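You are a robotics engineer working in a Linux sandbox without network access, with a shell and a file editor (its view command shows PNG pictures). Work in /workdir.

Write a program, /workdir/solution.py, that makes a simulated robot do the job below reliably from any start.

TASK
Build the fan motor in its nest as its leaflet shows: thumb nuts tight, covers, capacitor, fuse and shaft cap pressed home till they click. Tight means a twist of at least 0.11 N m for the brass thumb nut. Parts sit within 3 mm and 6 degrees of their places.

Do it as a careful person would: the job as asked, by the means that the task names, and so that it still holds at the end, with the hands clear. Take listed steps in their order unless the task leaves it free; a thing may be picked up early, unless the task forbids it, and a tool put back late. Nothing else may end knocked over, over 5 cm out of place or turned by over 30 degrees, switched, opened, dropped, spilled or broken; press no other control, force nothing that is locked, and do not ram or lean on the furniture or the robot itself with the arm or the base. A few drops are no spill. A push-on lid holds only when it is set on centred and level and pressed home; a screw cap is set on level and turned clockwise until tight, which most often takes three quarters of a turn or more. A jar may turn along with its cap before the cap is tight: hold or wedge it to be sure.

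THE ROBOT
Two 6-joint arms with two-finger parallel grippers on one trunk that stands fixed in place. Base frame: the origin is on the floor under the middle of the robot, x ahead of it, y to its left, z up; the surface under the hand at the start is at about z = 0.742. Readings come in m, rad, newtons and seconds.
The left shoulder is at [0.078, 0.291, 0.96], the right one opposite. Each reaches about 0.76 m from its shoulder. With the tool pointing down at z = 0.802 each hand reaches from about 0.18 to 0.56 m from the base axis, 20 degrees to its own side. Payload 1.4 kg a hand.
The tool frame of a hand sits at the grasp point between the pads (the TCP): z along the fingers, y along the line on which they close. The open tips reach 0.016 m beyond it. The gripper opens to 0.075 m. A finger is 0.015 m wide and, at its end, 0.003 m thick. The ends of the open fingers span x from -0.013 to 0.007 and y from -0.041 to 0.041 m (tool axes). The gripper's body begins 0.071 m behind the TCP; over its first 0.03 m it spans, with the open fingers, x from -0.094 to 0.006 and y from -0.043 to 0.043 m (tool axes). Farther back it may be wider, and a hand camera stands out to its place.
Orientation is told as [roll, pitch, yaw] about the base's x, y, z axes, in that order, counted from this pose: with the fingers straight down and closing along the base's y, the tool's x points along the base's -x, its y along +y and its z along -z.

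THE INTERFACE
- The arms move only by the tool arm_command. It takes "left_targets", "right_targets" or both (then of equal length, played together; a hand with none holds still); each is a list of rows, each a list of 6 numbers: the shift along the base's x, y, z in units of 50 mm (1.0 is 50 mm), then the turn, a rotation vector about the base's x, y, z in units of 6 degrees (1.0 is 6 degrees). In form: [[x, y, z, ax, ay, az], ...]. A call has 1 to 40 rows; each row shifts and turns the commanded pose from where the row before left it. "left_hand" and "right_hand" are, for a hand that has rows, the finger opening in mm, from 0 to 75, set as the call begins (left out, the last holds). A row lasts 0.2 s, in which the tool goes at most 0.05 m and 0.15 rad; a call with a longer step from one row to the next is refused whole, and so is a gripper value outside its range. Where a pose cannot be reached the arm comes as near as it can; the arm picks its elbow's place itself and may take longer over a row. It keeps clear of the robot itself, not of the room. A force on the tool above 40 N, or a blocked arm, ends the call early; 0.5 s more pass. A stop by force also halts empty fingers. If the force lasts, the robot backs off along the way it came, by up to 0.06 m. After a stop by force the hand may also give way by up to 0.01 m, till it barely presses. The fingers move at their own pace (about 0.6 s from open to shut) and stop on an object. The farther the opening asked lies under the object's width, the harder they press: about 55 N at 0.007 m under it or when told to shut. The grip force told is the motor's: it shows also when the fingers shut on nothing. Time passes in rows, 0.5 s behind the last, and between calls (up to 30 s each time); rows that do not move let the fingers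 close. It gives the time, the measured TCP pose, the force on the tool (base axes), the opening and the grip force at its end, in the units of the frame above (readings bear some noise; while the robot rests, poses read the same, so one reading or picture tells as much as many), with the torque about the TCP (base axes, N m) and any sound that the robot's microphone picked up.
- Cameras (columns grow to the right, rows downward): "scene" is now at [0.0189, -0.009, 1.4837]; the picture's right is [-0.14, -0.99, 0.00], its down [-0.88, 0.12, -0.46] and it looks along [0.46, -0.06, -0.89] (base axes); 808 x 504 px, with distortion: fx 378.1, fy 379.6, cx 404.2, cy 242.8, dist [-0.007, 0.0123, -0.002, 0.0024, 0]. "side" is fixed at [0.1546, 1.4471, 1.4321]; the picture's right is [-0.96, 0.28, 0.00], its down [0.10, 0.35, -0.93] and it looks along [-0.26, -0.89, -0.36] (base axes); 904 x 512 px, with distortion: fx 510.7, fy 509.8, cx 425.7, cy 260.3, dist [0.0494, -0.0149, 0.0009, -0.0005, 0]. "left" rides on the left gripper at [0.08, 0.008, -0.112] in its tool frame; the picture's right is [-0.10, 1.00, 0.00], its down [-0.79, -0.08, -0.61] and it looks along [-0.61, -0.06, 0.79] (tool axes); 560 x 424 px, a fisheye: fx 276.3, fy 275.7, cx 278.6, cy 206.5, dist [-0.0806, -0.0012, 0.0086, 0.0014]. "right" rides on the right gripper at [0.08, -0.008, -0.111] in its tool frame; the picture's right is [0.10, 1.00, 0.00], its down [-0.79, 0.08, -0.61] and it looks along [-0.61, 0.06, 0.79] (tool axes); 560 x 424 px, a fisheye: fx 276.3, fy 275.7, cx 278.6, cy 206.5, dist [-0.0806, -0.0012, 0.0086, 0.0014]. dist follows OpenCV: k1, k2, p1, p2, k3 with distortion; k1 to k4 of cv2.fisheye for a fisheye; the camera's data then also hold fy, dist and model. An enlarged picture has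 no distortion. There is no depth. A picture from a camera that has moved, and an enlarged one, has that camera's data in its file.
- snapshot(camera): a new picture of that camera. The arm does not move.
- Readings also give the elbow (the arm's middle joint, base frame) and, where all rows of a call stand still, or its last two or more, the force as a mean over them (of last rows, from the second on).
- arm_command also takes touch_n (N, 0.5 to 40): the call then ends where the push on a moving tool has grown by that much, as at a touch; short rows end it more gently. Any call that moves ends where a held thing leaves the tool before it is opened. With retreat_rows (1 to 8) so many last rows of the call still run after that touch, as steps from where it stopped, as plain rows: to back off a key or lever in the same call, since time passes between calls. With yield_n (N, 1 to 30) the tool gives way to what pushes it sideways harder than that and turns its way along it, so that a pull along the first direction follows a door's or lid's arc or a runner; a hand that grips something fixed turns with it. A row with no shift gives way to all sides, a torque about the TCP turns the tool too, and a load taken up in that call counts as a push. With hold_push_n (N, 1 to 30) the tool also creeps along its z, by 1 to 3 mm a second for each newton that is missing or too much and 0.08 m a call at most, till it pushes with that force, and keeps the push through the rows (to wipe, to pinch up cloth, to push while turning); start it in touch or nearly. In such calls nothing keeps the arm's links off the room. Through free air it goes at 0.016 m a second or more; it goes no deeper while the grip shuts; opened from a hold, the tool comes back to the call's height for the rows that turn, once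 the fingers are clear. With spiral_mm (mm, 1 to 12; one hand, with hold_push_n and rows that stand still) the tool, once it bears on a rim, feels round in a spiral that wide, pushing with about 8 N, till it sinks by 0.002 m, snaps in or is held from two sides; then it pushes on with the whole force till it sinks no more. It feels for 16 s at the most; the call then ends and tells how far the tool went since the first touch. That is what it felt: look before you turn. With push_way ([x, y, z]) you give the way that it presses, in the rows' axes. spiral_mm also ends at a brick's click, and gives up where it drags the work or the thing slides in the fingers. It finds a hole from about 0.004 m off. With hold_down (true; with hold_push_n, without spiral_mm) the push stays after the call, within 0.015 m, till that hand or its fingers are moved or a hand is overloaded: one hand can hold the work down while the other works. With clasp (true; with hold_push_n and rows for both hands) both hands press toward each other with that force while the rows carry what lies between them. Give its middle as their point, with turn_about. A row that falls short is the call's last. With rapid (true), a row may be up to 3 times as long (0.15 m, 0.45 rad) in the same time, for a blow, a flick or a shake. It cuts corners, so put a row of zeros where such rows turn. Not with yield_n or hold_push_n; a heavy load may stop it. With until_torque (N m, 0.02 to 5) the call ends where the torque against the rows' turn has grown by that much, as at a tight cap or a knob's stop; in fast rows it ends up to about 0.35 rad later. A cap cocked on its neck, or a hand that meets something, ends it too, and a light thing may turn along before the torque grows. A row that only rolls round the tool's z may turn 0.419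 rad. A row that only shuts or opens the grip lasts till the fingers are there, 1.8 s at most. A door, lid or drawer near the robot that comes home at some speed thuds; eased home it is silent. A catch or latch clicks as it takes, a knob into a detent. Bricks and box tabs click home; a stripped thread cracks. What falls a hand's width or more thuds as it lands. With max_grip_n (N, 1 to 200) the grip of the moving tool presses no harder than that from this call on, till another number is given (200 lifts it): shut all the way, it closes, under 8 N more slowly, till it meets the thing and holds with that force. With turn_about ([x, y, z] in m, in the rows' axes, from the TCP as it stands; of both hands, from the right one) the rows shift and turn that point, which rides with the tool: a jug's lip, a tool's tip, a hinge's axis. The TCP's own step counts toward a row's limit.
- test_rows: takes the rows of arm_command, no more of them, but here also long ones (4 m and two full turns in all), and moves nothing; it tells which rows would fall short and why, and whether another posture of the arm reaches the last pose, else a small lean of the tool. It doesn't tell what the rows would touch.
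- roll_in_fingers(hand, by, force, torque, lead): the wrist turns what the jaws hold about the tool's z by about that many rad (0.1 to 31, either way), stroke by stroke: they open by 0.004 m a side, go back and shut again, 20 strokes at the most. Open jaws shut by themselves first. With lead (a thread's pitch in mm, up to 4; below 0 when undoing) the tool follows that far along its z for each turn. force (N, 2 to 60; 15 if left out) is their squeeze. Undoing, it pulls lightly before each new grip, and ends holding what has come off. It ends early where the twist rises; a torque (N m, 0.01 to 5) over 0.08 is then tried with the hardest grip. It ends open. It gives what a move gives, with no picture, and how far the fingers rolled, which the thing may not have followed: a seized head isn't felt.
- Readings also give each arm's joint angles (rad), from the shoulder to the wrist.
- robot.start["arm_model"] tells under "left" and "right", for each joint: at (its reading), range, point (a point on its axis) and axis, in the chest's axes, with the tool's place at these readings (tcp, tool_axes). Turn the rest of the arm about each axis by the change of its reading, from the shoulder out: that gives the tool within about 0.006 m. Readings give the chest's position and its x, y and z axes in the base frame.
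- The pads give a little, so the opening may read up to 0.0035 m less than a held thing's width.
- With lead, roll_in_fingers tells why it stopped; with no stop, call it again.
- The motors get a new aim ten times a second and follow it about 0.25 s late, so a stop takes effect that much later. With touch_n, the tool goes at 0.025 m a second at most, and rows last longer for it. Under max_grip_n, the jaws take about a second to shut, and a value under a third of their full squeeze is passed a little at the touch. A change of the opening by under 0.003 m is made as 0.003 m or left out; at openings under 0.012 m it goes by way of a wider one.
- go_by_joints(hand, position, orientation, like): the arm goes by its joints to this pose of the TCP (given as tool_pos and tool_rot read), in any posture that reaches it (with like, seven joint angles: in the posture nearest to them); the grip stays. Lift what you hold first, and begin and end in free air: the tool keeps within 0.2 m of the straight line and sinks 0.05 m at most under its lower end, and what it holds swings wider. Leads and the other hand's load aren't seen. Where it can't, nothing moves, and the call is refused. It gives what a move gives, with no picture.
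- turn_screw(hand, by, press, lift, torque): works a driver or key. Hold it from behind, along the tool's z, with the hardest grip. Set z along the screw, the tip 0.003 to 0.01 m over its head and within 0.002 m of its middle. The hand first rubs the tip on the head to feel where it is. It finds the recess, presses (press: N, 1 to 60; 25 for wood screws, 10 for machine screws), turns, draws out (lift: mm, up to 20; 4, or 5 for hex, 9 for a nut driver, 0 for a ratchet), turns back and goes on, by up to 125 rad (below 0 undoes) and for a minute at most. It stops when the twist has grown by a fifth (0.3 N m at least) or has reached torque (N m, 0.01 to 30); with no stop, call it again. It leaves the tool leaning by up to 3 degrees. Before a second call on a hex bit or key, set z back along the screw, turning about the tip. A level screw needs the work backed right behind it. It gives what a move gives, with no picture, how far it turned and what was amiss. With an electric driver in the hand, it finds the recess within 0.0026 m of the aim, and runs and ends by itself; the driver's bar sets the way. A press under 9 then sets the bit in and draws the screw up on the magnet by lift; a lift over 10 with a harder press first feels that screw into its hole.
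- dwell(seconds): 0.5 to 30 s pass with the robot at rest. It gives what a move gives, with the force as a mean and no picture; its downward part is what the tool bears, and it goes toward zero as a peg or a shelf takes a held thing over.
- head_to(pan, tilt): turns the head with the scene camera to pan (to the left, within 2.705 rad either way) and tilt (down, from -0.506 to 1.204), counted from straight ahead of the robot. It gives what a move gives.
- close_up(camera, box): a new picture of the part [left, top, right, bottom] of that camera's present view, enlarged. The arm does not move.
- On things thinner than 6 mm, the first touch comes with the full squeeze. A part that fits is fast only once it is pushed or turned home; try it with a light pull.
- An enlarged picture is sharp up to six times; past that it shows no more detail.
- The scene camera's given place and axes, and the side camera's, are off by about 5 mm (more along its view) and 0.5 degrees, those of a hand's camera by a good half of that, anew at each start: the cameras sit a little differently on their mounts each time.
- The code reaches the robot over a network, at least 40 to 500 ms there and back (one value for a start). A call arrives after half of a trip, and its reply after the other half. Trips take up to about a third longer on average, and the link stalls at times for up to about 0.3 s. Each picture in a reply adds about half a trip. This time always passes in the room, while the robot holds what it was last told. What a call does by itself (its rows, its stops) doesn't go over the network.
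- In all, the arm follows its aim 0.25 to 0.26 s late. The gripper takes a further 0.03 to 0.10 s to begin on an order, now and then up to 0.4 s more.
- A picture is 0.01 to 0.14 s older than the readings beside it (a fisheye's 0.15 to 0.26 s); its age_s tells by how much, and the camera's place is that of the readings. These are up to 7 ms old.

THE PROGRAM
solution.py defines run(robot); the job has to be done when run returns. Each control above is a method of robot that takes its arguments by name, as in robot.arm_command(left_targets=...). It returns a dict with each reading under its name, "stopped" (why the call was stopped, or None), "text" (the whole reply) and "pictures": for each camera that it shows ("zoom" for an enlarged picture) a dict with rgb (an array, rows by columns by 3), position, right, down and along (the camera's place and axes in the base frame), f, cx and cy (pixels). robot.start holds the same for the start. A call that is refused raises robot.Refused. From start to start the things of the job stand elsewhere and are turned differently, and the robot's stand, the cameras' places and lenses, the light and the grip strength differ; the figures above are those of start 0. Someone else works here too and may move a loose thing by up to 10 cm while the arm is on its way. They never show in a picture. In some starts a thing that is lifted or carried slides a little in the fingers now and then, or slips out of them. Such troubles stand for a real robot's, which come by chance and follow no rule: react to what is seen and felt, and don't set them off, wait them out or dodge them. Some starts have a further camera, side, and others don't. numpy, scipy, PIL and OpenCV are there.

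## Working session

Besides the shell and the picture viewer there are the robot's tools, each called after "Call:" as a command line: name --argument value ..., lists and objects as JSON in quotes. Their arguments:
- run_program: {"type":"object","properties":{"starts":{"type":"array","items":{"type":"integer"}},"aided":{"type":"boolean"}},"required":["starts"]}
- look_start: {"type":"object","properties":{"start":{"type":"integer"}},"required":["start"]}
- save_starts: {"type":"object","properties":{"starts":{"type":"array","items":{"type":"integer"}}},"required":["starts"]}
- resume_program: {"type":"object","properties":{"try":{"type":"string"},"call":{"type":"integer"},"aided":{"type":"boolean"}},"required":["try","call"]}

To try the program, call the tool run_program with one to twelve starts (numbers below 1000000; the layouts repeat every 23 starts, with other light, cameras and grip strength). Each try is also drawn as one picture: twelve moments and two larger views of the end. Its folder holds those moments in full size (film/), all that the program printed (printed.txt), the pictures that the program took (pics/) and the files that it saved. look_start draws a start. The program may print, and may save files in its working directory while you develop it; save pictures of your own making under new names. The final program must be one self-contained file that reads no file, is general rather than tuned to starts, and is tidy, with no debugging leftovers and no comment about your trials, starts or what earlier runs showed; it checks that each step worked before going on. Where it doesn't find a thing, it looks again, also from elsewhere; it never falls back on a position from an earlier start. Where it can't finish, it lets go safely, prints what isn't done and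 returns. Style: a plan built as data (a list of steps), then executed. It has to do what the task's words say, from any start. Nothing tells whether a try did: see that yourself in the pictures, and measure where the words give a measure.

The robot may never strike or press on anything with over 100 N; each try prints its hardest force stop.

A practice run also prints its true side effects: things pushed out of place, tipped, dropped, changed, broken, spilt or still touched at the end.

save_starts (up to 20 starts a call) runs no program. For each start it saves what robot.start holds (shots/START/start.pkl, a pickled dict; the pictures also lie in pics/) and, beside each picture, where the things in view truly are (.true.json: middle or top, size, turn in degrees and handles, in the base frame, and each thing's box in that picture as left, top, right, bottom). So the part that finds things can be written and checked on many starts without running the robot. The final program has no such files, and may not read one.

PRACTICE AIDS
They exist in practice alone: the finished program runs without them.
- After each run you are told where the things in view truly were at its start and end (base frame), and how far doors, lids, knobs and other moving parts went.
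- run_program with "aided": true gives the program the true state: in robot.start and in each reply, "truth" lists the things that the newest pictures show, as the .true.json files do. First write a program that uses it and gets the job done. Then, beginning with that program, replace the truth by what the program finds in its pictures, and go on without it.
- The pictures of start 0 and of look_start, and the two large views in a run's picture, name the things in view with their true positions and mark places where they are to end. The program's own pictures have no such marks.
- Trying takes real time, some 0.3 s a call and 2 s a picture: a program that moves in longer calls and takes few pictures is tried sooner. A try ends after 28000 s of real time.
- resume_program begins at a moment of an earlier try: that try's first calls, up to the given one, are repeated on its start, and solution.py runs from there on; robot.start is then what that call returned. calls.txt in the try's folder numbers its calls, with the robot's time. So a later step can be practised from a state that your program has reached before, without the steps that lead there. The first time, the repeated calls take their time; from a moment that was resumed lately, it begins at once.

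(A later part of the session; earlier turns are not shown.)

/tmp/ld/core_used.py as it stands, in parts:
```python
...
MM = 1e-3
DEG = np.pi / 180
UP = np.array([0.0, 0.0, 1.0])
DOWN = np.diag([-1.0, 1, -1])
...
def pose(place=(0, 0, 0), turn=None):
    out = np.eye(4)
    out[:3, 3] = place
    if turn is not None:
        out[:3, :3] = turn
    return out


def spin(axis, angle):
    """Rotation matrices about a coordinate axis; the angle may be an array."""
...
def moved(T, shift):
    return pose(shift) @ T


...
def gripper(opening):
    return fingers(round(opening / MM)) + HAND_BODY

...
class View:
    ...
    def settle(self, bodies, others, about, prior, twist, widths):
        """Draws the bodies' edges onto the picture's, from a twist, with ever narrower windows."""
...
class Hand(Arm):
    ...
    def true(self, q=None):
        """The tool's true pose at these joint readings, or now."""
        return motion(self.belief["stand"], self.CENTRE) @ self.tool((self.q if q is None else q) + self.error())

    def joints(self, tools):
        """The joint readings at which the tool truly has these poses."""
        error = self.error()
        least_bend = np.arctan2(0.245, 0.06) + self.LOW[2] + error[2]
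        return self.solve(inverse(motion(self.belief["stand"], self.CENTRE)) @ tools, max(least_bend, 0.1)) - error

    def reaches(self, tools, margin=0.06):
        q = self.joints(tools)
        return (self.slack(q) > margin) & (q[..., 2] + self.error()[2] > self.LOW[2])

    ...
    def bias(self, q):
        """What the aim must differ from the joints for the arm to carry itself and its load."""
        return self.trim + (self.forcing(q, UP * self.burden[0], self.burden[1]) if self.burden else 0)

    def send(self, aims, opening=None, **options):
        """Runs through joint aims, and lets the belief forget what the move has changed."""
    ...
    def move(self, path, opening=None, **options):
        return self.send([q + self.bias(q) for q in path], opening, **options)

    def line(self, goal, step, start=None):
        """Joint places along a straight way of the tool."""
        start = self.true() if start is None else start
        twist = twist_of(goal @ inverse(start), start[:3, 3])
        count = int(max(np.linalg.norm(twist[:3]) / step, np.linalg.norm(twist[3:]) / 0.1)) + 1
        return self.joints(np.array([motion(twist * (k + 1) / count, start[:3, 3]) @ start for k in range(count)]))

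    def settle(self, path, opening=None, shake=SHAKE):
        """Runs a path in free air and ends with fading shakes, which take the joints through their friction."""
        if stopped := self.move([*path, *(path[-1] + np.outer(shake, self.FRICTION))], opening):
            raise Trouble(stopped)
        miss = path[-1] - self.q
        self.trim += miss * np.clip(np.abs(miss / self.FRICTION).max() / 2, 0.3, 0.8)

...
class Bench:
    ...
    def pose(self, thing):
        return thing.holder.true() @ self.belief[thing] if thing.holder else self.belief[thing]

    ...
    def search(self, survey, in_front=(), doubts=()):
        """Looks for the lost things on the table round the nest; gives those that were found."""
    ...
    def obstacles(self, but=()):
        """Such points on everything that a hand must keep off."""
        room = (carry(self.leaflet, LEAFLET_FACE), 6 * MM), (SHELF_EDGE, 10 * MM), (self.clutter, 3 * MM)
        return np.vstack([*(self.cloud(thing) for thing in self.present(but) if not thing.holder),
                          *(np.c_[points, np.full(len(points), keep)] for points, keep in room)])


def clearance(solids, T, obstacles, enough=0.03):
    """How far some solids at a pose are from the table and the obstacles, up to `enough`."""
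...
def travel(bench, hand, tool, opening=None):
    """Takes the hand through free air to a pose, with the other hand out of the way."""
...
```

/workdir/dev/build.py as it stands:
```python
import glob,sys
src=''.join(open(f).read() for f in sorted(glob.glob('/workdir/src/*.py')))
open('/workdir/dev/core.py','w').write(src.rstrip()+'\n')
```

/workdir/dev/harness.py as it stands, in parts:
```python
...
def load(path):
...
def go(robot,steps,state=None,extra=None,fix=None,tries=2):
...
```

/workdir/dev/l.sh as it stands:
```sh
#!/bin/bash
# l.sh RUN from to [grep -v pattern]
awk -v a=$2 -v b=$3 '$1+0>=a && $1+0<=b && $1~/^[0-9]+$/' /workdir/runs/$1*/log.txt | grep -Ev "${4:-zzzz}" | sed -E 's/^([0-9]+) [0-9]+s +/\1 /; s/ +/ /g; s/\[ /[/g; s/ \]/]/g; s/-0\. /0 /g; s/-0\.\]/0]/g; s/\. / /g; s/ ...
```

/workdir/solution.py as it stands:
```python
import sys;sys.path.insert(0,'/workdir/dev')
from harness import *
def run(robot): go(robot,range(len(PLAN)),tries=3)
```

```bash
cd /workdir; cat > dev/enters.py <<'E'
import re,sys,glob,numpy as np
np.set_printoptions(precision=1,suppress=True,linewidth=200)
num=lambda s:np.array([float(x) for x in s.split()])
for d in sorted(sum([glob.glob(f'/workdir/runs/{a}*') for a in sys.argv[1:]],[])):
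    step=None;out=[];pit=''
    def flush():
        global out
        if out:print(d[-11:],step,pit,'n=%d'%sum(o[0] in'e' for o in out),' '.join('%s(%.1f %.1f %.1f)'%(o[0],*o[1]) for o in (out if len(out)<7 else out[:4]+out[-2:])))
        out=[]
    seat=np.zeros(2)
    for l in open(d+'/log.txt'):
        if '==== STEP' in l:flush();step=l.split('STEP')[1].strip().replace('set the ','').replace(' in','')[:12]
        m=re.search(r'PLAN .* (left|right) pitch \S+>(\S+) final True .* goal at \[(.*?)\]',l)
        if m:pit=m[1][0]+m[2];seat=num(m[3])[:2]
        m=re.search(r'(enter|lower)\.rub \d+ at \[(.*?)\]',l)
        if m:p=num(m[2]);p[:2]-=seat;out.append([{'enter':'e','lower':'L'}[m[1]],p])
    flush()
E
python dev/enters.py 032 033 | cut -c5-210
```

```text
start24 3 fuse r12 n=1 e(0.1 -0.5 12.1) L(0.2 -1.6 10.6)
start24 5 capacitor r12 n=1 e(0.0 0.2 14.9) L(-0.3 0.4 14.8)
start24 7 bush r16 n=12 e(0.4 0.0 21.3) e(-0.1 -0.1 21.5) e(-0.7 0.1 21.9) e(0.1 0.0 21.7) e(0.3 0.1 20.8) L(0.8 0.7 19.3)
start24 9 felt ring r57 n=1 e(2.0 -2.6 28.7) L(-0.1 0.2 23.1)
start24 10 black cov r60 n=2 e(1.4 -2.4 24.1) e(-1.5 -2.7 22.8) L(-0.1 -0.0 14.0)
start24 12 spacer r16 n=2 e(-0.1 0.1 37.5) e(0.1 -0.3 36.0) L(-0.2 0.5 36.1)
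start24 14 stator r24 n=1 e(0.5 -1.8 84.0) L(0.5 -0.8 37.8)
start24 15 rotor r15 n=2 e(0.4 -2.3 46.7) e(-0.3 -0.9 43.2) L(0.3 0.2 16.9)
start24 16 spacer r16 n=1 e(-0.3 -1.7 145.2) L(0.8 0.2 69.6)
start24 17 shield r28 n=2 e(-0.2 -3.5 128.6) e(-0.6 -2.0 94.7) L(-0.3 -0.5 68.4)
start24 18 nut r20 n=1 e(0.7 -0.7 96.7) L(-0.3 0.0 91.1)
start24 26 bush r32 n=1 e(-0.4 -3.3 143.9) L(-0.4 0.2 92.5)
start24 28 felt ring r11 n=1 e(0.0 -1.2 104.9) L(-0.4 1.2 96.8)
start24 29 blue cove r20 n=2 e(-0.3 -3.2 123.2) e(1.0 -2.1 98.9) L(0.2 -0.7 88.8)
start24 31 shaft cap r-40 n=25 e(-0.8 -0.5 149.8) e(0.2 -0.6 149.7) e(-0.6 0.9 150.2) e(-0.2 -2.1 150.0) e(2.2 -0.9 145.6) L(0.1 0.7 134.6)
start32 3 fuse l33 n=3 e(-0.9 0.0 15.0) e(-0.9 -0.4 15.4) e(-0.3 -0.5 14.3) L(-0.2 -0.1 13.9)
start32 5 capacitor l17 n=1 e(0.3 -0.5 14.9) L(0.6 -0.5 14.3)
start32 7 bush l15 n=24 e(0.0 0.7 21.4) e(-0.2 0.0 21.6) e(-0.3 0.1 21.6) e(-0.3 -0.4 21.8) e(-1.1 -0.6 21.0) e(-1.6 -0.7 21.3)
start46 5 capacitor r-40 n=24 e(-0.8 0.5 23.0) e(-2.5 4.6 28.0) e(-3.0 4.5 30.0) e(-1.7 4.3 32.7) e(-1.7 9.6 35.6) e(0.1 6.6 32.0)
start46 7 bush l16 n=20 e(0.9 1.4 23.2) e(-0.3 -0.8 22.2) e(0.4 -0.8 22.1) e(-0.8 -0.3 21.8) e(-0.5 -0.5 20.5) L(-0.3 -1.2 20.2)
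start46 9 felt ring l-16 n=1 e(0.2 -2.1 27.6) L(-0.1 0.7 23.6)
start46 10 black cov l-20 n=1 e(1.3 -1.0 26.1) L(-0.1 0.2 20.7)
start46 12 spacer r24 n=2 e(0.4 -0.8 36.9) e(0.4 -1.1 36.5) L(0.1 -0.7 35.6)
start46 14 stator l24 n=1 e(-0.2 -1.0 85.2) L(-0.1 -1.0 38.0)
start46 15 rotor r15 n=1 e(1.8 -1.5 42.8) L(-0.6 0.1 16.6)
start46 16 spacer l20 n=1 e(-0.5 -0.6 146.4) L(-0.3 -0.3 69.9)
start46 17 shield r28 n=2 e(1.4 -1.7 128.7) e(0.2 -0.6 93.0) L(-0.3 -1.2 68.2)
start46 18 nut r44 n=1 e(-0.3 -0.3 97.1) L(-0.4 0.2 91.3)
start46 26 bush l16 n=2 e(1.4 2.0 150.1) e(-1.3 -1.0 145.1) L(0.5 2.0 96.7)
start46 28 felt ring r15 n=1 e(1.3 -0.7 98.7) L(0.5 1.1 98.7)
start46 29 blue cove l16 n=2 e(-1.5 -2.0 121.6) e(-0.8 -2.3 98.2) L(-0.2 -1.0 88.2)
start46 31 shaft cap r-35 n=2 e(0.2 -1.1 149.2) e(0.1 -1.2 145.2) L(0.5 0.5 134.7)
start57 3 fuse l28 n=1 e(0.4 -0.8 14.2) L(-0.9 0.1 13.8)
start57 5 capacitor r53 n=3 e(-0.7 0.9 16.8) e(1.6 0.0 14.7) e(0.7 -0.5 14.6) L(-0.5 -0.5 14.3)
start57 7 bush l16 n=24 e(0.3 1.7 23.4) e(-1.1 -1.1 23.0) e(-0.5 -0.5 21.3) e(-1.3 -0.6 21.5) e(-2.4 -3.0 22.1) e(-3.8 -3.1 22.1)
start25 3 fuse l53 n=3 e(-1.0 -0.4 15.6) e(-0.6 -0.8 15.5) e(-0.4 -0.9 14.6) L(-0.4 -1.1 14.1)
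start25 7 bush r17 n=1 e(-1.0 0.4 21.3) L(-0.4 0.4 18.9)
start25 9 felt ring l57 n=1 e(-3.9 -2.1 25.7) L(0.9 0.9 24.4)
start25 10 black cov r-20 n=1 e(0.1 -2.0 24.0) L(-0.5 0.2 19.3)
start25 12 spacer r25 n=1 e(0.6 -0.8 35.7) L(0.8 0.0 35.7)
start25 14 stator r24 n=3 e(-1.1 -5.4 87.3) e(-0.3 -3.5 86.7) e(0.3 -0.8 81.6) L(-0.2 -0.9 38.0)
start25 15 rotor r60 n=24 e(-1.0 -4.3 42.4) e(-1.3 -5.1 42.1) e(-1.3 -4.2 40.8) e(-0.9 -5.7 42.4) e(-1.1 -7.3 36.9) e(-1.9 -6.7 37.0)
start26 3 fuse l30 n=1 e(-0.1 -0.9 14.7) L(0.5 -0.3 13.9)
start26 5 capacitor r53 n=1 e(-0.2 0.4 14.2) L(-0.8 0.6 14.5)
start26 7 bush r17 n=1 e(0.2 0.3 21.8) L(-0.7 -0.5 19.7)
start26 9 felt ring r-17 n=1 e(0.2 -2.3 26.5) L(-1.9 0.9 23.7)
start26 10 black cov r-21 n=1 e(-0.2 -1.9 25.5) L(-0.0 -0.7 17.4)
start26 12 spacer l20 n=1 e(-0.4 0.4 35.8) L(-0.7 0.1 35.4)
start27 3 fuse r3 n=1 e(-0.3 -0.7 14.4) L(-0.9 -0.8 14.2)
start28 3 fuse r6 n=2 e(-1.6 -1.0 14.8) e(-1.0 -0.8 14.2) L(-1.5 -0.2 13.8)
start28 5 capacitor r7 n=1 e(0.2 0.3 14.9) L(0.1 0.5 14.8)
start28 7 bush r15 n=1 e(0.5 -0.6 21.9) L(0.4 -0.0 18.4)
start28 9 felt ring r-17 n=1 e(-0.4 0.2 29.5) L(0.5 -0.4 23.0)
start28 10 black cov r-20 n=1 e(-1.2 0.2 25.1) L(-0.4 -0.5 18.0)
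start55 3 fuse l31 n=19 e(-1.0 -0.1 15.9) e(-0.1 -0.1 15.6) e(1.1 0.2 15.9) e(-1.2 0.4 17.1) e(0.5 -1.8 14.1) L(0.7 0.1 14.1)
start55 5 capacitor l12 n=3 e(0.8 -0.1 19.5) e(0.2 -0.1 18.3) e(0.3 1.5 14.5) L(-0.8 0.6 13.6)
start55 7 bush l16 n=1 e(-0.6 -0.6 21.9) L(-0.1 -0.2 20.8)
start55 9 felt ring l-17 n=1 e(-3.1 -0.4 29.5) L(0.5 -0.4 24.4)
start55 10 black cov l-19 n=1 e(-2.0 -0.1 25.8) L(0.1 -0.6 17.0)
start55 12 spacer l23 n=16 e(-1.3 -0.9 37.2) e(-0.2 0.0 36.8) e(0.1 -0.1 36.8) e(-1.2 0.3 36.6) e(-1.2 -0.4 36.6) L(-1.0 -0.9 36.6)
start59 3 fuse l31 n=1 e(-0.3 -0.7 14.3) L(0.0 0.2 13.8)
start59 5 capacitor r37 n=3 e(0.6 -1.1 15.4) e(0.1 -1.2 15.4) e(-0.1 -0.5 15.5) L(-0.6 -0.2 14.6)
start59 7 bush l16 n=1 e(-0.5 -0.1 21.0) L(-0.6 0.3 19.0)
start59 9 felt ring l-17 n=1 e(-3.3 1.1 26.9) L(-0.8 0.6 23.6)
start59 10 black cov r56 n=1 e(-1.1 -3.1 25.2) L(0.5 0.0 14.6)
start59 12 spacer l16 n=1 e(-0.1 0.1 35.2) L(-0.3 0.0 35.0)
start63 5 capacitor r25 n=4 e(-0.8 -0.5 15.4) e(0.3 -0.4 16.3) e(-1.9 0.1 15.7) e(-0.2 -0.6 15.8) L(-0.6 -0.6 15.5)
start63 7 bush r21 n=1 e(-0.5 -0.3 21.1) L(0.6 0.2 18.9)
start63 9 felt ring l58 n=1 e(-4.4 1.6 27.2) L(2.5 0.2 24.9)
start63 10 black cov r-20 n=2 e(1.6 -1.3 27.7) e(1.4 -1.2 26.8) L(-1.3 2.3 22.2)
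start80 3 fuse l27 n=12 e(-0.5 1.2 17.5) e(0.4 -1.0 16.2) e(0.7 -0.7 15.2) e(-1.4 -1.5 16.7) e(0.7 0.2 14.5) L(0.3 -0.0 13.4)
start80 5 capacitor r55 n=1 e(1.1 0.5 14.2) L(0.3 0.4 14.1)
start80 7 bush l16 n=26 e(-0.4 -0.3 22.1) L(1.6 3.5 22.4) e(5.0 7.7 33.2) e(5.5 9.4 31.1) e(-0.3 0.1 20.6) L(-0.3 0.6 18.9)
start80 9 felt ring l-17 n=1 e(1.5 -1.0 29.3) L(0.5 1.6 24.4)
start80 10 black cov l-19 n=8 e(0.6 3.1 34.5) e(0.3 3.2 34.8) e(0.8 2.4 35.0) e(0.0 2.2 34.9) e(-0.4 -1.3 23.8) L(0.3 1.0 20.8)
start80 12 spacer l20 n=4 e(-2.1 0.0 38.0) e(-0.1 0.2 37.1) e(-0.0 0.4 36.7) e(0.4 -0.8 35.9) L(-1.2 -0.1 35.3)
```

```bash
cd /workdir; cat > dev/x_desc.py <<'E'
import sys;sys.path.insert(0,'/workdir/dev')
from harness import *
def variants(h,tool,v):
    path=h.line(tool,3*MM)
    if v=='plain':h.move([*path,path[-1]])
    elif v.startswith('g'):
        a=float(v[1:]);h.move([*(path+a*np.outer(np.resize([1,1,-1,-1],len(path)),h.FRICTION)),path[-1]])
    elif v.startswith('f'):
        a=float(v[1:]);d=path[-1]-h.q
        moving=np.abs(d)>1.5e-3
        aims=[np.where(moving,q+h.bias(q)+a*np.sign(d)*h.DRAG,h.aim) for q in path]
        h.send([*aims,aims[-1]])
    elif v=='fade':
        n=len(path);sh=np.resize([1,1,-1,-1],n+8)*np.r_[np.full(n,1.3),1.2,1.2,1,1,.7,.7,.4,0]
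        h.move(np.r_[path,[path[-1]]*8]+np.outer(sh,h.FRICTION))
def exp(B):
    out=[];rng=np.random.default_rng(int(B.hands[0].q[1]*1e6)%1000)
    for h in B.hands:
        done=0;obs=B.obstacles()
        while done<4:
            pitch=[0,20,40,55][done]*DEG;r=rng.uniform(.36,.5)+pitch*.1;az=-h.sign*rng.uniform(0,.6);yaw=rng.uniform(-.7,.7)
            T=pose(np.r_[h.base[:2]+r*np.array([np.cos(az),np.sin(az)]),.93],spin(2,az+yaw)@spin(1,-pitch)@DOWN)
            if not h.reaches(np.array([T,moved(T,-UP*.04),moved(T,UP*.03)]),.15).all() or clearance(gripper(.05),moved(T,-UP*.04),obs,.04)<.035:continue
            done+=1
            travel(B,h,T,.05);h.settle([h.joints(T)])
            for v in('plain','g0.8','g1.2','f1','f1.3','fade'):
                for m in('down','up','along'):
                    h.settle(h.line(T,.01))
                    T0=h.true();q0=h.q
                    goal={'down':moved(T0,-UP*.012),'up':moved(T0,UP*.025),'along':T0@pose(UP*.04)}[m]
                    variants(h,goal,v)
                    out.append(dict(v=v,m=m,side=h.side,pitch=pitch,az=az,T=T,T0=T0,goal=goal,T1=h.true(),q0=q0,q1=h.q,qg=h.joints(goal),aim=h.aim,bias=h.bias(h.q)))
            pickle.dump(out,open('desc.pkl','wb'))
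def run(robot): go(robot,[0],extra=exp)
E
cp dev/x_desc.py solution.py; python dev/build.py; cat dev/mock0.py | head -40
```

```text
import sys,os;sys.path.insert(0,'/workdir/dev')
from c1 import *
import runpy
class Mock:
    class Refused(Exception):pass
    def __init__(s,n):
        s.start=pickle.load(open(f'/workdir/shots/{n}/start.pkl','rb'));s.A={h:Arm(s,h) for h in('left','right')};s.cmd={h:a.reading for h,a in s.A.items()};s.n=0;s.rows=0;s.k=0;s.minz=9
        s.tiles=[loadpic(f) for f in sorted(glob.glob(f'/workdir/runs/004_start{n}/pics/*zoom.png'))]
    def rep(s):
        r=dict(s.start);s.n+=1
        for h,T in s.cmd.items():
            r[h+'_tool_pos']=list(T[:3,3]);r[h+'_tool_rot']=list(Rotation.from_matrix(T[:3,:3]@np.diag([-1.,1,-1])).as_euler('xyz'))
        return r
    def close_up(s,camera,box):
        s.k+=camera=='scene';return dict(s.rep(),pictures={'zoom':s.tiles[s.k%4]})
    def arm_command(s,**k):
        for h,a in s.A.items():
            for row in k.get(h+'_targets',[]):
                row=np.array(row);s.rows+=1
                assert np.linalg.norm(row[:3])<=1 and np.linalg.norm(row[3:])*np.radians(6)<=.15,('long',row)
                T=s.cmd[h];s.cmd[h]=T=pose(T[:3,3]+row[:3]*.05,turn_of(row[3:]*np.radians(6))@T[:3,:3]);s.minz=min(s.minz,T[2,3])
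                if a.slack(a.solve(T))<0:print('limit',h,a.solve(T))
        return s.rep()
os.makedirs('/tmp/mock',exist_ok=True);os.chdir('/tmp/mock')
for n in sys.argv[1:]:
    m=Mock(int(n));runpy.run_path('/workdir/solution.py')['run'](m);print('ok',n,m.n,'calls',m.rows,'rows',m.minz)
```

Call:
run_program --starts '[0,1,3]'

```text
start 0: the program ran to its end; ended at 137 s after 39 calls; force stops 0; side effects: none; picture: runs/034_start0/film.png
truly, at the start (base frame, m): stator middle [0.415, 0.197, 0.763], turned 93.0 degrees; rotor middle [0.228, -0.089, 0.809], turned 179.0 degrees; front motor shield middle [0.378, -0.149, 0.756], turned -91.0 degrees; bronze bush middle [0.33, 0.227, 0.752], turned -24.0 degrees; felt ring middle [0.327, 0.165, 0.75], turned 34.0 degrees; red spacer middle [0.456, -0.113, 0.748], turned -16.0 degrees; bronze bush middle [0.535, 0.214, 0.752], turned -158.0 degrees; felt ring middle [0.258, 0.174, 0.75], turned -10.0 degrees; red spacer middle [0.49, 0.253, 0.748], turned -175.0 degrees; brass thumb nut middle [0.524, 0.01, 0.749], turned 156.0 degrees; brass thumb nut middle [0.532, -0.271, 0.749], turned -44.0 degrees; brass thumb nut middle [0.5, -0.114, 0.749], turned 82.0 degrees; brass thumb nut middle [0.311, -0.07, 0.749], turned 128.0 degrees; black bearing cover middle [0.31, 0.086, 0.754], turned -167.0 degrees; blue bearing cover middle [0.259, -0.18, 0.754], turned 12.0 degrees; black capacitor middle [0.289, 0.002, 0.751], turned 65.0 degrees
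truly, at the end (base frame, m): stator middle [0.415, 0.197, 0.763], turned 93.0 degrees; rotor middle [0.228, -0.089, 0.809], turned 179.0 degrees; front motor shield middle [0.378, -0.149, 0.756], turned -91.0 degrees; bronze bush middle [0.33, 0.227, 0.752], turned -24.0 degrees; felt ring middle [0.327, 0.165, 0.75], turned 34.0 degrees; red spacer middle [0.456, -0.113, 0.748], turned -16.0 degrees; bronze bush middle [0.535, 0.214, 0.752], turned -158.0 degrees; felt ring middle [0.258, 0.174, 0.75], turned -10.0 degrees; red spacer middle [0.49, 0.253, 0.748], turned -175.0 degrees; brass thumb nut middle [0.524, 0.01, 0.749], turned 156.0 degrees; brass thumb nut middle [0.532, -0.271, 0.749], turned -44.0 degrees; brass thumb nut middle [0.5, -0.114, 0.749], turned 82.0 degrees; brass thumb nut middle [0.311, -0.07, 0.749], turned 128.0 degrees; black bearing cover middle [0.31, 0.086, 0.754], turned -167.0 degrees; blue bearing cover middle [0.259, -0.18, 0.754], turned 12.0 degrees; black capacitor middle [0.289, 0.002, 0.751], turned 65.0 degrees
FAIL at call 39 ValueError("could not convert string to float: 'ade'")

start 1: the program ran to its end; ended at 160 s after 39 calls; force stops 0; side effects: none; picture: runs/034_start1/film.png
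truly, at the start (base frame, m): stator middle [0.46, -0.099, 0.763], turned -90.0 degrees; rotor middle [0.549, -0.159, 0.809], turned 103.0 degrees; front motor shield middle [0.44, -0.493, 0.756], turned -91.0 degrees; bronze bush middle [0.639, -0.15, 0.752], turned -9.0 degrees; felt ring middle [0.353, -0.089, 0.75], turned 30.0 degrees; red spacer middle [0.408, -0.177, 0.748], turned 99.0 degrees; bronze bush middle [0.363, -0.143, 0.752], turned 163.0 degrees; felt ring middle [0.309, -0.17, 0.75], turned 104.0 degrees; red spacer middle [0.333, -0.331, 0.748], turned 177.0 degrees; brass thumb nut middle [0.302, -0.061, 0.749], turned -167.0 degrees; brass thumb nut middle [0.401, -0.326, 0.749], turned 125.0 degrees; brass thumb nut middle [0.287, -0.279, 0.749], turned 118.0 degrees; brass thumb nut middle [0.633, -0.482, 0.749], turned -5.0 degrees; black bearing cover middle [0.366, -0.256, 0.754], turned -30.0 degrees; blue bearing cover middle [0.584, -0.386, 0.754], turned -119.0 degrees; black capacitor middle [0.323, -0.446, 0.751], turned 88.0 degrees
truly, at the end (base frame, m): stator middle [0.46, -0.099, 0.763], turned -90.0 degrees; rotor middle [0.549, -0.159, 0.809], turned 103.0 degrees; front motor shield middle [0.44, -0.493, 0.756], turned -91.0 degrees; bronze bush middle [0.639, -0.15, 0.752], turned -9.0 degrees; felt ring middle [0.353, -0.089, 0.75], turned 30.0 degrees; red spacer middle [0.408, -0.177, 0.748], turned 99.0 degrees; bronze bush middle [0.363, -0.143, 0.752], turned 163.0 degrees; felt ring middle [0.309, -0.17, 0.75], turned 104.0 degrees; red spacer middle [0.333, -0.331, 0.748], turned 177.0 degrees; brass thumb nut middle [0.302, -0.061, 0.749], turned -167.0 degrees; brass thumb nut middle [0.401, -0.326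, 0.749], turned 125.0 degrees; brass thumb nut middle [0.287, -0.279, 0.749], turned 118.0 degrees; brass thumb nut middle [0.633, -0.482, 0.749], turned -5.0 degrees; black bearing cover middle [0.366, -0.256, 0.754], turned -30.0 degrees; blue bearing cover middle [0.584, -0.386, 0.754], turned -119.0 degrees; black capacitor middle [0.323, -0.446, 0.751], turned 88.0 degrees
FAIL at call 39 ValueError("could not convert string to float: 'ade'")

start 3: the program ran to its end; ended at 141 s after 39 calls; force stops 0; side effects: none; picture: runs/034_start3/film.png
truly, at the start (base frame, m): stator middle [0.432, 0.137, 0.763], turned -84.0 degrees; rotor middle [0.608, -0.015, 0.809], turned -177.0 degrees; front motor shield middle [0.414, -0.22, 0.756], turned -89.0 degrees; bronze bush middle [0.462, -0.15, 0.752], turned -112.0 degrees; felt ring middle [0.524, 0.123, 0.75], turned 88.0 degrees; red spacer middle [0.287, -0.162, 0.748], turned -127.0 degrees; bronze bush middle [0.617, 0.148, 0.752], turned -107.0 degrees; felt ring middle [0.316, 0.067, 0.75], turned 142.0 degrees; red spacer middle [0.62, 0.1, 0.748], turned 92.0 degrees; brass thumb nut middle [0.484, -0.286, 0.749], turned -50.0 degrees; brass thumb nut middle [0.571, -0.147, 0.749], turned 25.0 degrees; brass thumb nut middle [0.63, -0.151, 0.749], turned -51.0 degrees; brass thumb nut middle [0.398, -0.029, 0.749], turned 22.0 degrees; black bearing cover middle [0.333, -0.005, 0.754], turned -45.0 degrees; blue bearing cover middle [0.281, -0.3, 0.754], turned 118.0 degrees; black capacitor middle [0.295, -0.224, 0.751], turned 93.0 degrees
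truly, at the end (base frame, m): stator middle [0.432, 0.137, 0.763], turned -84.0 degrees; rotor middle [0.608, -0.015, 0.809], turned -177.0 degrees; front motor shield middle [0.414, -0.22, 0.756], turned -89.0 degrees; bronze bush middle [0.462, -0.15, 0.752], turned -112.0 degrees; felt ring middle [0.524, 0.123, 0.75], turned 88.0 degrees; red spacer middle [0.287, -0.162, 0.748], turned -127.0 degrees; bronze bush middle [0.617, 0.148, 0.752], turned -107.0 degrees; felt ring middle [0.316, 0.067, 0.75], turned 142.0 degrees; red spacer middle [0.62, 0.1, 0.748], turned 92.0 degrees; brass thumb nut middle [0.484, -0.286, 0.749], turned -50.0 degrees; brass thumb nut middle [0.571, -0.147, 0.749], turned 25.0 degrees; brass thumb nut middle [0.63, -0.151, 0.749], turned -51.0 degrees; brass thumb nut middle [0.398, -0.029, 0.749], turned 22.0 degrees; black bearing cover middle [0.333, -0.005, 0.754], turned -45.0 degrees; blue bearing cover middle [0.281, -0.3, 0.754], turned 118.0 degrees; black capacitor middle [0.295, -0.224, 0.751], turned 93.0 degrees
FAIL at call 39 ValueError("could not convert string to float: 'ade'")
```

```bash
cd /workdir; sed -i "s/'fade'/'shake'/g" dev/x_desc.py; cp dev/x_desc.py solution.py
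```

```text
(no output)
```

Call:
run_program --starts '[0,1]'

```text
start 0: the program ran to its end; ended at 1108 s after 311 calls; force stops 0; side effects: none; picture: runs/035_start0/film.png
truly, at the start (base frame, m): stator middle [0.415, 0.197, 0.763], turned 93.0 degrees; rotor middle [0.228, -0.089, 0.809], turned 179.0 degrees; front motor shield middle [0.378, -0.149, 0.756], turned -91.0 degrees; bronze bush middle [0.33, 0.227, 0.752], turned -24.0 degrees; felt ring middle [0.327, 0.165, 0.75], turned 34.0 degrees; red spacer middle [0.456, -0.113, 0.748], turned -16.0 degrees; bronze bush middle [0.535, 0.214, 0.752], turned -158.0 degrees; felt ring middle [0.258, 0.174, 0.75], turned -10.0 degrees; red spacer middle [0.49, 0.253, 0.748], turned -175.0 degrees; brass thumb nut middle [0.524, 0.01, 0.749], turned 156.0 degrees; brass thumb nut middle [0.532, -0.271, 0.749], turned -44.0 degrees; brass thumb nut middle [0.5, -0.114, 0.749], turned 82.0 degrees; brass thumb nut middle [0.311, -0.07, 0.749], turned 128.0 degrees; black bearing cover middle [0.31, 0.086, 0.754], turned -167.0 degrees; blue bearing cover middle [0.259, -0.18, 0.754], turned 12.0 degrees; black capacitor middle [0.289, 0.002, 0.751], turned 65.0 degrees
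truly, at the end (base frame, m): stator middle [0.415, 0.197, 0.763], turned 93.0 degrees; rotor middle [0.228, -0.089, 0.809], turned 179.0 degrees; front motor shield middle [0.378, -0.149, 0.756], turned -91.0 degrees; bronze bush middle [0.33, 0.227, 0.752], turned -24.0 degrees; felt ring middle [0.327, 0.165, 0.75], turned 34.0 degrees; red spacer middle [0.456, -0.113, 0.748], turned -16.0 degrees; bronze bush middle [0.535, 0.214, 0.752], turned -158.0 degrees; felt ring middle [0.258, 0.174, 0.75], turned -10.0 degrees; red spacer middle [0.49, 0.253, 0.748], turned -175.0 degrees; brass thumb nut middle [0.524, 0.01, 0.749], turned 156.0 degrees; brass thumb nut middle [0.532, -0.271, 0.749], turned -44.0 degrees; brass thumb nut middle [0.5, -0.114, 0.749], turned 82.0 degrees; brass thumb nut middle [0.311, -0.07, 0.749], turned 128.0 degrees; black bearing cover middle [0.31, 0.086, 0.754], turned -167.0 degrees; blue bearing cover middle [0.259, -0.18, 0.754], turned 12.0 degrees; black capacitor middle [0.289, 0.002, 0.751], turned 65.0 degrees
done 311 calls

start 1: the program ran to its end; ended at 1271 s after 311 calls; force stops 0; side effects: none; picture: runs/035_start1/film.png
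truly, at the start (base frame, m): stator middle [0.46, -0.099, 0.763], turned -90.0 degrees; rotor middle [0.549, -0.159, 0.809], turned 103.0 degrees; front motor shield middle [0.44, -0.493, 0.756], turned -91.0 degrees; bronze bush middle [0.639, -0.15, 0.752], turned -9.0 degrees; felt ring middle [0.353, -0.089, 0.75], turned 30.0 degrees; red spacer middle [0.408, -0.177, 0.748], turned 99.0 degrees; bronze bush middle [0.363, -0.143, 0.752], turned 163.0 degrees; felt ring middle [0.309, -0.17, 0.75], turned 104.0 degrees; red spacer middle [0.333, -0.331, 0.748], turned 177.0 degrees; brass thumb nut middle [0.302, -0.061, 0.749], turned -167.0 degrees; brass thumb nut middle [0.401, -0.326, 0.749], turned 125.0 degrees; brass thumb nut middle [0.287, -0.279, 0.749], turned 118.0 degrees; brass thumb nut middle [0.633, -0.482, 0.749], turned -5.0 degrees; black bearing cover middle [0.366, -0.256, 0.754], turned -30.0 degrees; blue bearing cover middle [0.584, -0.386, 0.754], turned -119.0 degrees; black capacitor middle [0.323, -0.446, 0.751], turned 88.0 degrees
truly, at the end (base frame, m): stator middle [0.46, -0.099, 0.763], turned -90.0 degrees; rotor middle [0.549, -0.159, 0.809], turned 103.0 degrees; front motor shield middle [0.44, -0.493, 0.756], turned -91.0 degrees; bronze bush middle [0.639, -0.15, 0.752], turned -9.0 degrees; felt ring middle [0.353, -0.089, 0.75], turned 30.0 degrees; red spacer middle [0.408, -0.177, 0.748], turned 99.0 degrees; bronze bush middle [0.363, -0.143, 0.752], turned 163.0 degrees; felt ring middle [0.309, -0.17, 0.75], turned 104.0 degrees; red spacer middle [0.333, -0.331, 0.748], turned 177.0 degrees; brass thumb nut middle [0.302, -0.061, 0.749], turned -167.0 degrees; brass thumb nut middle [0.401, -0.326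, 0.749], turned 125.0 degrees; brass thumb nut middle [0.287, -0.279, 0.749], turned 118.0 degrees; brass thumb nut middle [0.633, -0.482, 0.749], turned -5.0 degrees; black bearing cover middle [0.366, -0.256, 0.754], turned -30.0 degrees; blue bearing cover middle [0.584, -0.386, 0.754], turned -119.0 degrees; black capacitor middle [0.323, -0.446, 0.751], turned 88.0 degrees
done 311 calls
```

```bash
cd /workdir; cat > dev/desc_an.py <<'E'
import pickle,glob,numpy as np
np.set_printoptions(precision=1,suppress=True,linewidth=200)
D=sum([pickle.load(open(f,'rb')) for f in sorted(glob.glob('/workdir/runs/035*/desc.pkl'))],[])
def loc(d,e):
    c,s=np.cos(d['az']),np.sin(d['az']);return np.array([c*e[0]+s*e[1],-s*e[0]+c*e[1],e[2]])*1e3
E=np.array([loc(d,(d['T0']-d['T'])[:3,3]) for d in D]);print('settle',E.mean(0),E.std(0))
for m in('down','up','along'):
    for v in('plain','g0.8','g1.2','f1','f1.3','shake'):
        S=[d for d in D if d['m']==m and d['v']==v]
        E=np.array([loc(d,(d['T1']-d['goal'])[:3,3]) for d in S]);Q=np.array([d['q1']-d['qg'] for d in S])*1e3
        print(m,v.ljust(6),E.mean(0),E.std(0),'lat rms %.1f max %.1f'%(np.sqrt((E[:,:2]**2).sum(1).mean()),np.linalg.norm(E[:,:2],axis=1).max()),'q',Q.mean(0),Q.std(0))
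# drag per joint in plain moves
S=[d for d in D if d['v'] in('plain','f1','f1.3')]
for j in range(6):
    x=np.array([((d['aim']-d['bias']-d['q1'])[j]*np.sign((d['q1']-d['q0'])[j]),np.sign((d['q1']-d['q0'])[j])) for d in S if abs((d['q1']-d['q0'])[j])>3e-3])
    st=np.array([abs((d['aim']-d['bias']-d['q1'])[j]) for d in S if abs((d['q1']-d['q0'])[j])<1e-3])*1e3
    print(j,'drag +',x[x[:,1]>0,0].mean().round(4)*1e3,x[x[:,1]>0,0].std().round(4)*1e3,'-',x[x[:,1]<0,0].mean().round(4)*1e3,x[x[:,1]<0,0].std().round(4)*1e3,'stuck max',np.sort(st)[-4:])
E
python dev/desc_an.py
```

```text
settle [ 0.   0.1 -0.1] [0.8 0.7 1.3]
down plain  [0.8 0.1 5.8] [0.5 0.4 2.1] lat rms 1.0 max 1.9 q [  0.4  -7.  -11.1  11.1  -0.3   0.4] [0.9 4.5 4.8 5.3 1.  1. ]
down g0.8   [ 0.8 -0.1  4.9] [0.7 0.3 1.9] lat rms 1.1 max 2.3 q [-0.5 -6.4 -9.1  9.   0.7 -0. ] [0.9 3.8 4.8 5.2 2.1 1.8]
down g1.2   [0.2 0.1 3.6] [0.9 0.6 1.3] lat rms 1.1 max 1.8 q [-0.1 -5.4 -5.6  6.9  0.4  2.6] [1.7 3.8 5.  2.3 2.2 2.3]
down f1     [ 0.2 -0.   0.7] [0.6 0.5 1.4] lat rms 0.8 max 1.3 q [-0.2 -1.8  0.5 -1.3  0.   0. ] [1.4 2.9 6.6 5.5 0.9 0.7]
down f1.3   [ 0.6 -0.2 -0.7] [0.8 0.4 1.5] lat rms 1.1 max 1.8 q [-0.4  2.9 -1.2 -2.1  0.1 -0.1] [1.2 3.  7.1 5.7 1.4 1. ]
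down shake  [0.6 0.  1. ] [0.7 0.6 1.2] lat rms 1.1 max 2.3 q [ 0.1 -1.2 -0.8 -1.4  0.1 -0.1] [1.5 3.8 3.5 3.6 2.3 3. ]
up plain  [-0.4  0.1 -4.4] [0.9 0.5 4.1] lat rms 1.1 max 2.2 q [ 0.2  4.1 10.4 -9.8 -0.  -0.1] [1.2 7.7 6.2 6.1 1.2 0.8]
up g0.8   [-0.6  0.1 -2.3] [0.9 0.6 3.6] lat rms 1.2 max 3.5 q [-0.3  1.6  6.  -4.   0.9  1. ] [1.2 4.9 8.1 5.3 1.4 2.1]
up g1.2   [-0.7  0.3 -1.9] [0.9 0.4 2.5] lat rms 1.3 max 2.2 q [-0.2  0.4  6.  -3.2  2.   1.3] [0.8 3.6 6.2 4.3 1.9 2. ]
up f1     [-0.6 -0.1 -0.3] [0.5 0.4 1.3] lat rms 0.8 max 1.3 q [-0.2 -2.8  5.8 -3.4  0.5 -0.5] [0.9 2.8 3.9 3.9 0.9 0.7]
up f1.3   [-0.5 -0.1  1.3] [0.6 0.3 1.5] lat rms 0.8 max 1.4 q [-0.3 -2.7 -0.5  2.2  0.4 -0.1] [1.  3.5 5.5 5.3 1.6 1.2]
up shake  [-0.1 -0.3 -0.2] [0.6 0.6 2.2] lat rms 0.9 max 1.3 q [-0.5 -0.2  1.3 -0.9 -0.3  1.1] [1.4 4.1 3.9 5.1 1.7 1.5]
along plain  [-0.9  0.4  5.8] [2.7 1.3 3.1] lat rms 3.1 max 4.9 q [  1.1 -14.1  -1.4  10.6  -2.    2.3] [ 3.6  4.1 11.3  5.4  4.6  6.2]
along g0.8   [-0.2  1.   3.4] [1.5 1.1 2.2] lat rms 2.1 max 3.3 q [ 1.5 -5.9 -4.9  9.1  0.1  4.9] [2.6 4.3 8.3 5.  2.4 2.8]
along g1.2   [-0.2  1.1  2.4] [1.4 0.8 2.2] lat rms 2.0 max 3.2 q [ 1.  -3.6 -4.8  7.9  2.8  4. ] [1.7 5.5 9.7 6.7 2.2 2. ]
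along f1     [0.4 0.  0.9] [1.4 0.8 1.9] lat rms 1.7 max 2.7 q [-0.2 -0.2 -3.9  3.3  0.8  1. ] [1.7 4.2 8.4 5.4 2.  2.2]
along f1.3   [ 0.3 -0.5 -0.4] [1.  0.6 1.5] lat rms 1.3 max 2.0 q [-1.4  0.6  1.1 -2.6  1.8 -1. ] [2.  5.6 6.8 3.8 3.7 2.6]
along shake  [0.5 0.  1.7] [0.8 0.8 2.1] lat rms 1.2 max 2.0 q [ 0.  -1.4 -3.7  2.7  0.2 -0. ] [1.5 4.2 6.  4.8 1.5 2.4]
0 drag + 3.9 3.2 - 3.0 2.1 stuck max [1.4 1.6 1.7 4.8]
1 drag + 13.5 4.3 - 10.1 3.3 stuck max [15.4 16.4 17.7 19.5]
2 drag + 10.9 6.6 - 10.8 6.4 stuck max []
3 drag + 9.799999999999999 5.4 - 9.299999999999999 5.5 stuck max []
4 drag + 5.4 3.2 - 5.4 4.2 stuck max [ 3.5  4.9 11.3 13.1]
5 drag + 7.6 2.6 - 6.7 2.7 stuck max [3.3 4.1 4.6 9.3]
```

```bash
cd /workdir; cat >> dev/desc_an.py <<'E'
print()
for a in range(4):
  for b in range(4):
    S=[d for d in D[a*72+b*18:a*72+b*18+18] if d['v'] in('plain','f1','f1.3')]
    row=[]
    for j in range(6):
        x=np.array([(d['aim']-d['bias']-d['q1'])[j]*np.sign((d['q1']-d['q0'])[j]) for d in S if abs((d['q1']-d['q0'])[j])>3e-3])*1e3
        row.append('%5.1f±%3.1f'%(x.mean(),x.std()) if len(x) else ' '*9)
    print(a,S[0]['side'][0],'pitch %2.0f'%np.degrees(S[0]['pitch']),' '.join(row))
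E
python dev/desc_an.py | tail -16
```

```text
0 l pitch  0  -2.9±0.0  11.0±4.4  10.4±4.8   7.6±2.5                    
0 l pitch 20   3.3±1.9  12.9±5.0   6.6±7.8   7.9±6.2   6.0±0.1   6.1±2.5
0 l pitch 40   4.6±0.7  13.8±2.6  11.3±3.0   9.6±4.5   7.3±1.6   7.8±0.6
0 l pitch 55  -0.3±2.2  11.7±1.9  10.5±5.3  11.5±6.4  -0.1±3.9   5.1±0.0
1 r pitch  0             9.5±2.1  11.2±5.9   6.0±4.8                    
1 r pitch 20   3.8±2.7  13.8±4.0  15.9±7.4  11.4±5.8   3.5±1.0   3.0±1.7
1 r pitch 40   3.1±1.0  14.2±7.1   8.8±11.2   5.5±6.6   5.4±2.7   5.5±2.2
1 r pitch 55   3.5±0.6  10.1±3.3   9.0±4.1  10.2±4.9   7.6±1.1   3.2±0.0
2 l pitch  0            11.4±1.9  10.1±3.6   6.2±2.9                    
2 l pitch 20   6.6±0.8  14.6±7.2  12.6±7.5  10.9±4.7             8.2±3.3
2 l pitch 40   3.7±1.5  17.7±3.4  13.9±8.8  12.2±6.0   8.1±2.2   9.4±0.5
2 l pitch 55   4.0±0.4  13.3±2.0   9.7±5.8  14.3±3.8   5.1±1.6   6.7±0.9
3 r pitch  0            10.8±2.8   9.1±2.4   6.6±2.8                    
3 r pitch 20   4.9±0.9  12.2±2.5   9.9±3.9   8.4±4.2                    
3 r pitch 40   4.3±0.4  11.6±2.7  11.7±5.6  12.6±4.5   7.9±1.8   8.5±0.1
3 r pitch 55   2.9±0.3  15.6±4.8  12.7±4.7  10.8±3.9   5.8±1.2   8.9±2.7
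```

```bash
cd /workdir
bash dev/l.sh 033_start59 47 62 | cut -c1-150; echo; bash dev/l.sh 033_start27 122 142| cut -c1-150
```

```text
47 see fuse ok sup 0.75 n182 d [-0.1 0.9 -0.9] [0.4 0.1 0.1] at [-189.9 128.6 7] tilt [-47.8 31.6] yaw 145.4
47 marks [1.600000023841858, 0.699999988079071, -1.399999976158142, 0.10000000149011612] 
48 l take.glide 10 tcp [459.5 361.7 766.3] F [0.8 1.5 -1] w36.0 g0 
49 l home_in.nudge 2 tcp [457.4 360.3 761.3] F [-0.9 -0.5 0.7] w36.0 g0 
50 l take.grip 2 tcp [458.1 360.4 761.2] F [0.5 0.7 1.3] w21.2 g52 
51 l take.settle 20 at [-189.9 129.6 41.4] tilt [-47.8 31.6] yaw 154.1 F [-0.6 -0.3 0.2] w21.2 g52 
52 see fuse ok sup 0.77 n247 d [0 -0.8 -2.5] [0.5 0.6 0] at [-189.5 129.1 39.7] tilt [-47.8 31.6] yaw 169.2
54 l travel.settle 48 at [-68.4 -174.3 24.5] tilt [-1 0] yaw -14.8 F [-0.9 -0.6 0.2] w21.2 g52 
55 see fuse ok sup 0.83 n174 d [-0.5 0.8 -0.2] [6.3 3.4 0.5] at [-70.1 -173.8 24.2] tilt [5.9 -2] yaw -14.4
56 l set_aside.rub 25 at [-64.5 -171.3 7.1] tilt [-2.2 -0.5] yaw -14.6 F [-0.5 -0.2 2.5] w20.9 g52 
57 l set_aside.glide 9 at [-62.9 -171.6 37.2] tilt [-2.6 -0.5] yaw -14.7 F [-0.2 -0.1 -0.3] w20.9 g52 
57 PRINT Trouble: something is in the way where the fuse was to be set down
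57 PLAN fuse left pitch 61>-32 final False cost 5.0 open 28 goal at [-191.6 129.9 7] tilt [-47 32.8] yaw 97.9
59 l travel.settle 54 at [-193.9 127.8 25.3] tilt [-46.9 32.9] yaw -135.3 F [0.2 -0.1 -0.2] w20.9 g52 
60 see fuse ok sup 0.82 n182 d [-0.2 0 0.9] [-0.5 1.1 -0.3] at [-194.1 127.6 25.9] tilt [-46.8 33.1] yaw -119.5
61 l set_aside.rub 22 at [-193.2 131.3 7] tilt [-47 32.7] yaw 115.6 F [0.5 0.1 1.6] w20.9 g52 
62 l set_aside.let_go 2 tcp [457 364.4 763.5] F [-0.1 -0.5 -0.3] w20.9 g52 

122 r take.glide 11 tcp [318.3 -320.6 762.5] F [-0.5 0.3 0.1] w52.1 g0 
123 r home_in.nudge 2 tcp [323.1 -321.7 762] F [0.1 0.4 0.9] w52.1 g0 
124 r home_in.nudge 2 tcp [322.3 -321.5 761.8] F [1 -0.3 0.5] w52.1 g0 
125 r home_in.nudge 2 tcp [319.4 -320.9 760.5] F [-0.1 0.8 -0.3] w52.1 g0 
126 r take.grip 2 tcp [318.7 -320.7 760.6] F [0.2 1 1.5] w37.2 g51 
127 r take.settle 20 at [61.1 -168 44.7] tilt [-57.1 5.2] yaw -176.2 F [0.1 0 -0.9] w37.2 g51 
128 see capacitor ok sup 0.71 n235 d [0.2 -0.1 0.3] [-0.5 -0.8 0.9] at [61.2 -167.6 45.2] tilt [-57.1 4.4] yaw 87.3
129 r travel.settle 26 at [234 -138.3 28.9] tilt [-49.6 -28.6] yaw 162.9 F [-0.8 -0.2 0.1] w37.2 g50 
130 see capacitor ok sup 0.67 n252 d [-0.3 -0.4 -0.3] [-0.4 0.6 -0.3] at [234.4 -138.7 28.7] tilt [-49.8 -28.3] yaw -67.7
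130 see capacitor ok sup 0.79 n237 d [0 -0.1 -0.1] [-0.3 0.6 -0.4] at [236.1 -137.1 43.3] tilt [-41.2 -23.7] yaw 26.6
131 r set_aside.rub 23 at [233.1 -128.7 21.7] tilt [-49.8 -28.3] yaw 78.2 F [2.8 0.4 6.3] w37.2 g50 
132 r set_aside.glide 9 at [233.5 -128.9 44.4] tilt [-49.8 -28.2] yaw 70.9 F [1.8 -0.2 -0.8] w37.2 g51 
132 PRINT Trouble: something is in the way where the capacitor was to be set down
132 PRINT Trouble: there is no place to put the capacitor
132 PRINT Trouble: there is no place to put the capacitor
132 PRINT Trouble: there is no place to put the capacitor
133 r clear_hands.park 14 at [250.7 -372.1 263.7] tilt [-47.4 -12] yaw 13.6 F [0.1 -0.9 0.1] w37.2 g51 
137 SURVEY lost []
137 PLAN capacitor right pitch -154>-6 final False cost 13.0 open 52 goal at [185.1 -137.5 9] tilt [-49.7 -28.4] yaw -140.7
137 PRINT Trouble: a place is out of reach
137 PRINT Trouble: there is no place to put the capacitor
137 PRINT Trouble: there is no place to put the capacitor
137 PRINT Trouble: there is no place to put the capacitor
141 SURVEY lost []
141 PLAN capacitor None
141 PLAN capacitor None
141 PLAN capacitor None
141 PLAN capacitor None
141 PLAN capacitor None
141 PRINT Trouble: no grasp brings the capacitor to its place
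141 PRINT Trouble: there is no place to put the capacitor
141 PRINT Trouble: there is no place to put the capacitor
141 PRINT Trouble: there is no place to put the capacitor
```

```bash
cd /workdir; cat dev/v2.py; ls runs/033_start27/ | grep -E "_(128|130)\."; python dev/v2.py 560 27:128 27:130 27:r130*1.6 && echo ok
```

```text
# contact sheet across runs: v2.py SIZE run:n run:rn ... (zoom factor with run:rn*2)
import sys,cv2,glob,numpy as np
S=int(sys.argv[1]);ims=[]
for a in sys.argv[2:]:
    run,n=a.split(':');z=1
    if '*' in n:n,z=n.split('*');z=float(z)
    d=sorted(glob.glob(f'/workdir/runs/*_start{run}' if '_' not in run else f'/workdir/runs/{run}'))[-1]
    if n[0]=='r':im=(255*(cv2.imread(f'{d}/raw_{n[1:]}.png')[::-1,::-1]/255.)**.75).astype(np.uint8)
    else:im=cv2.imread(f'{d}/look_{n}.jpg')
    h,w=im.shape[:2];im=im[int(h/2-h/2/z):int(h/2+h/2/z),int(w/2-w/2/z):int(w/2+w/2/z)]
    im=cv2.resize(im,(S,S),interpolation=cv2.INTER_AREA);cv2.putText(im,a,(4,16),0,.55,(0,255,255),2);ims.append(im)
c=min(len(ims),1700//S)
while len(ims)%c:ims.append(ims[0]*0)
cv2.imwrite('/workdir/pics/a.png',np.vstack([np.hstack(ims[k:k+c]) for k in range(0,len(ims),c)]))
look_128.jpg
look_130.jpg
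raw_128.png
raw_130.png
v_128.pkl
v_130.pkl
ok
```

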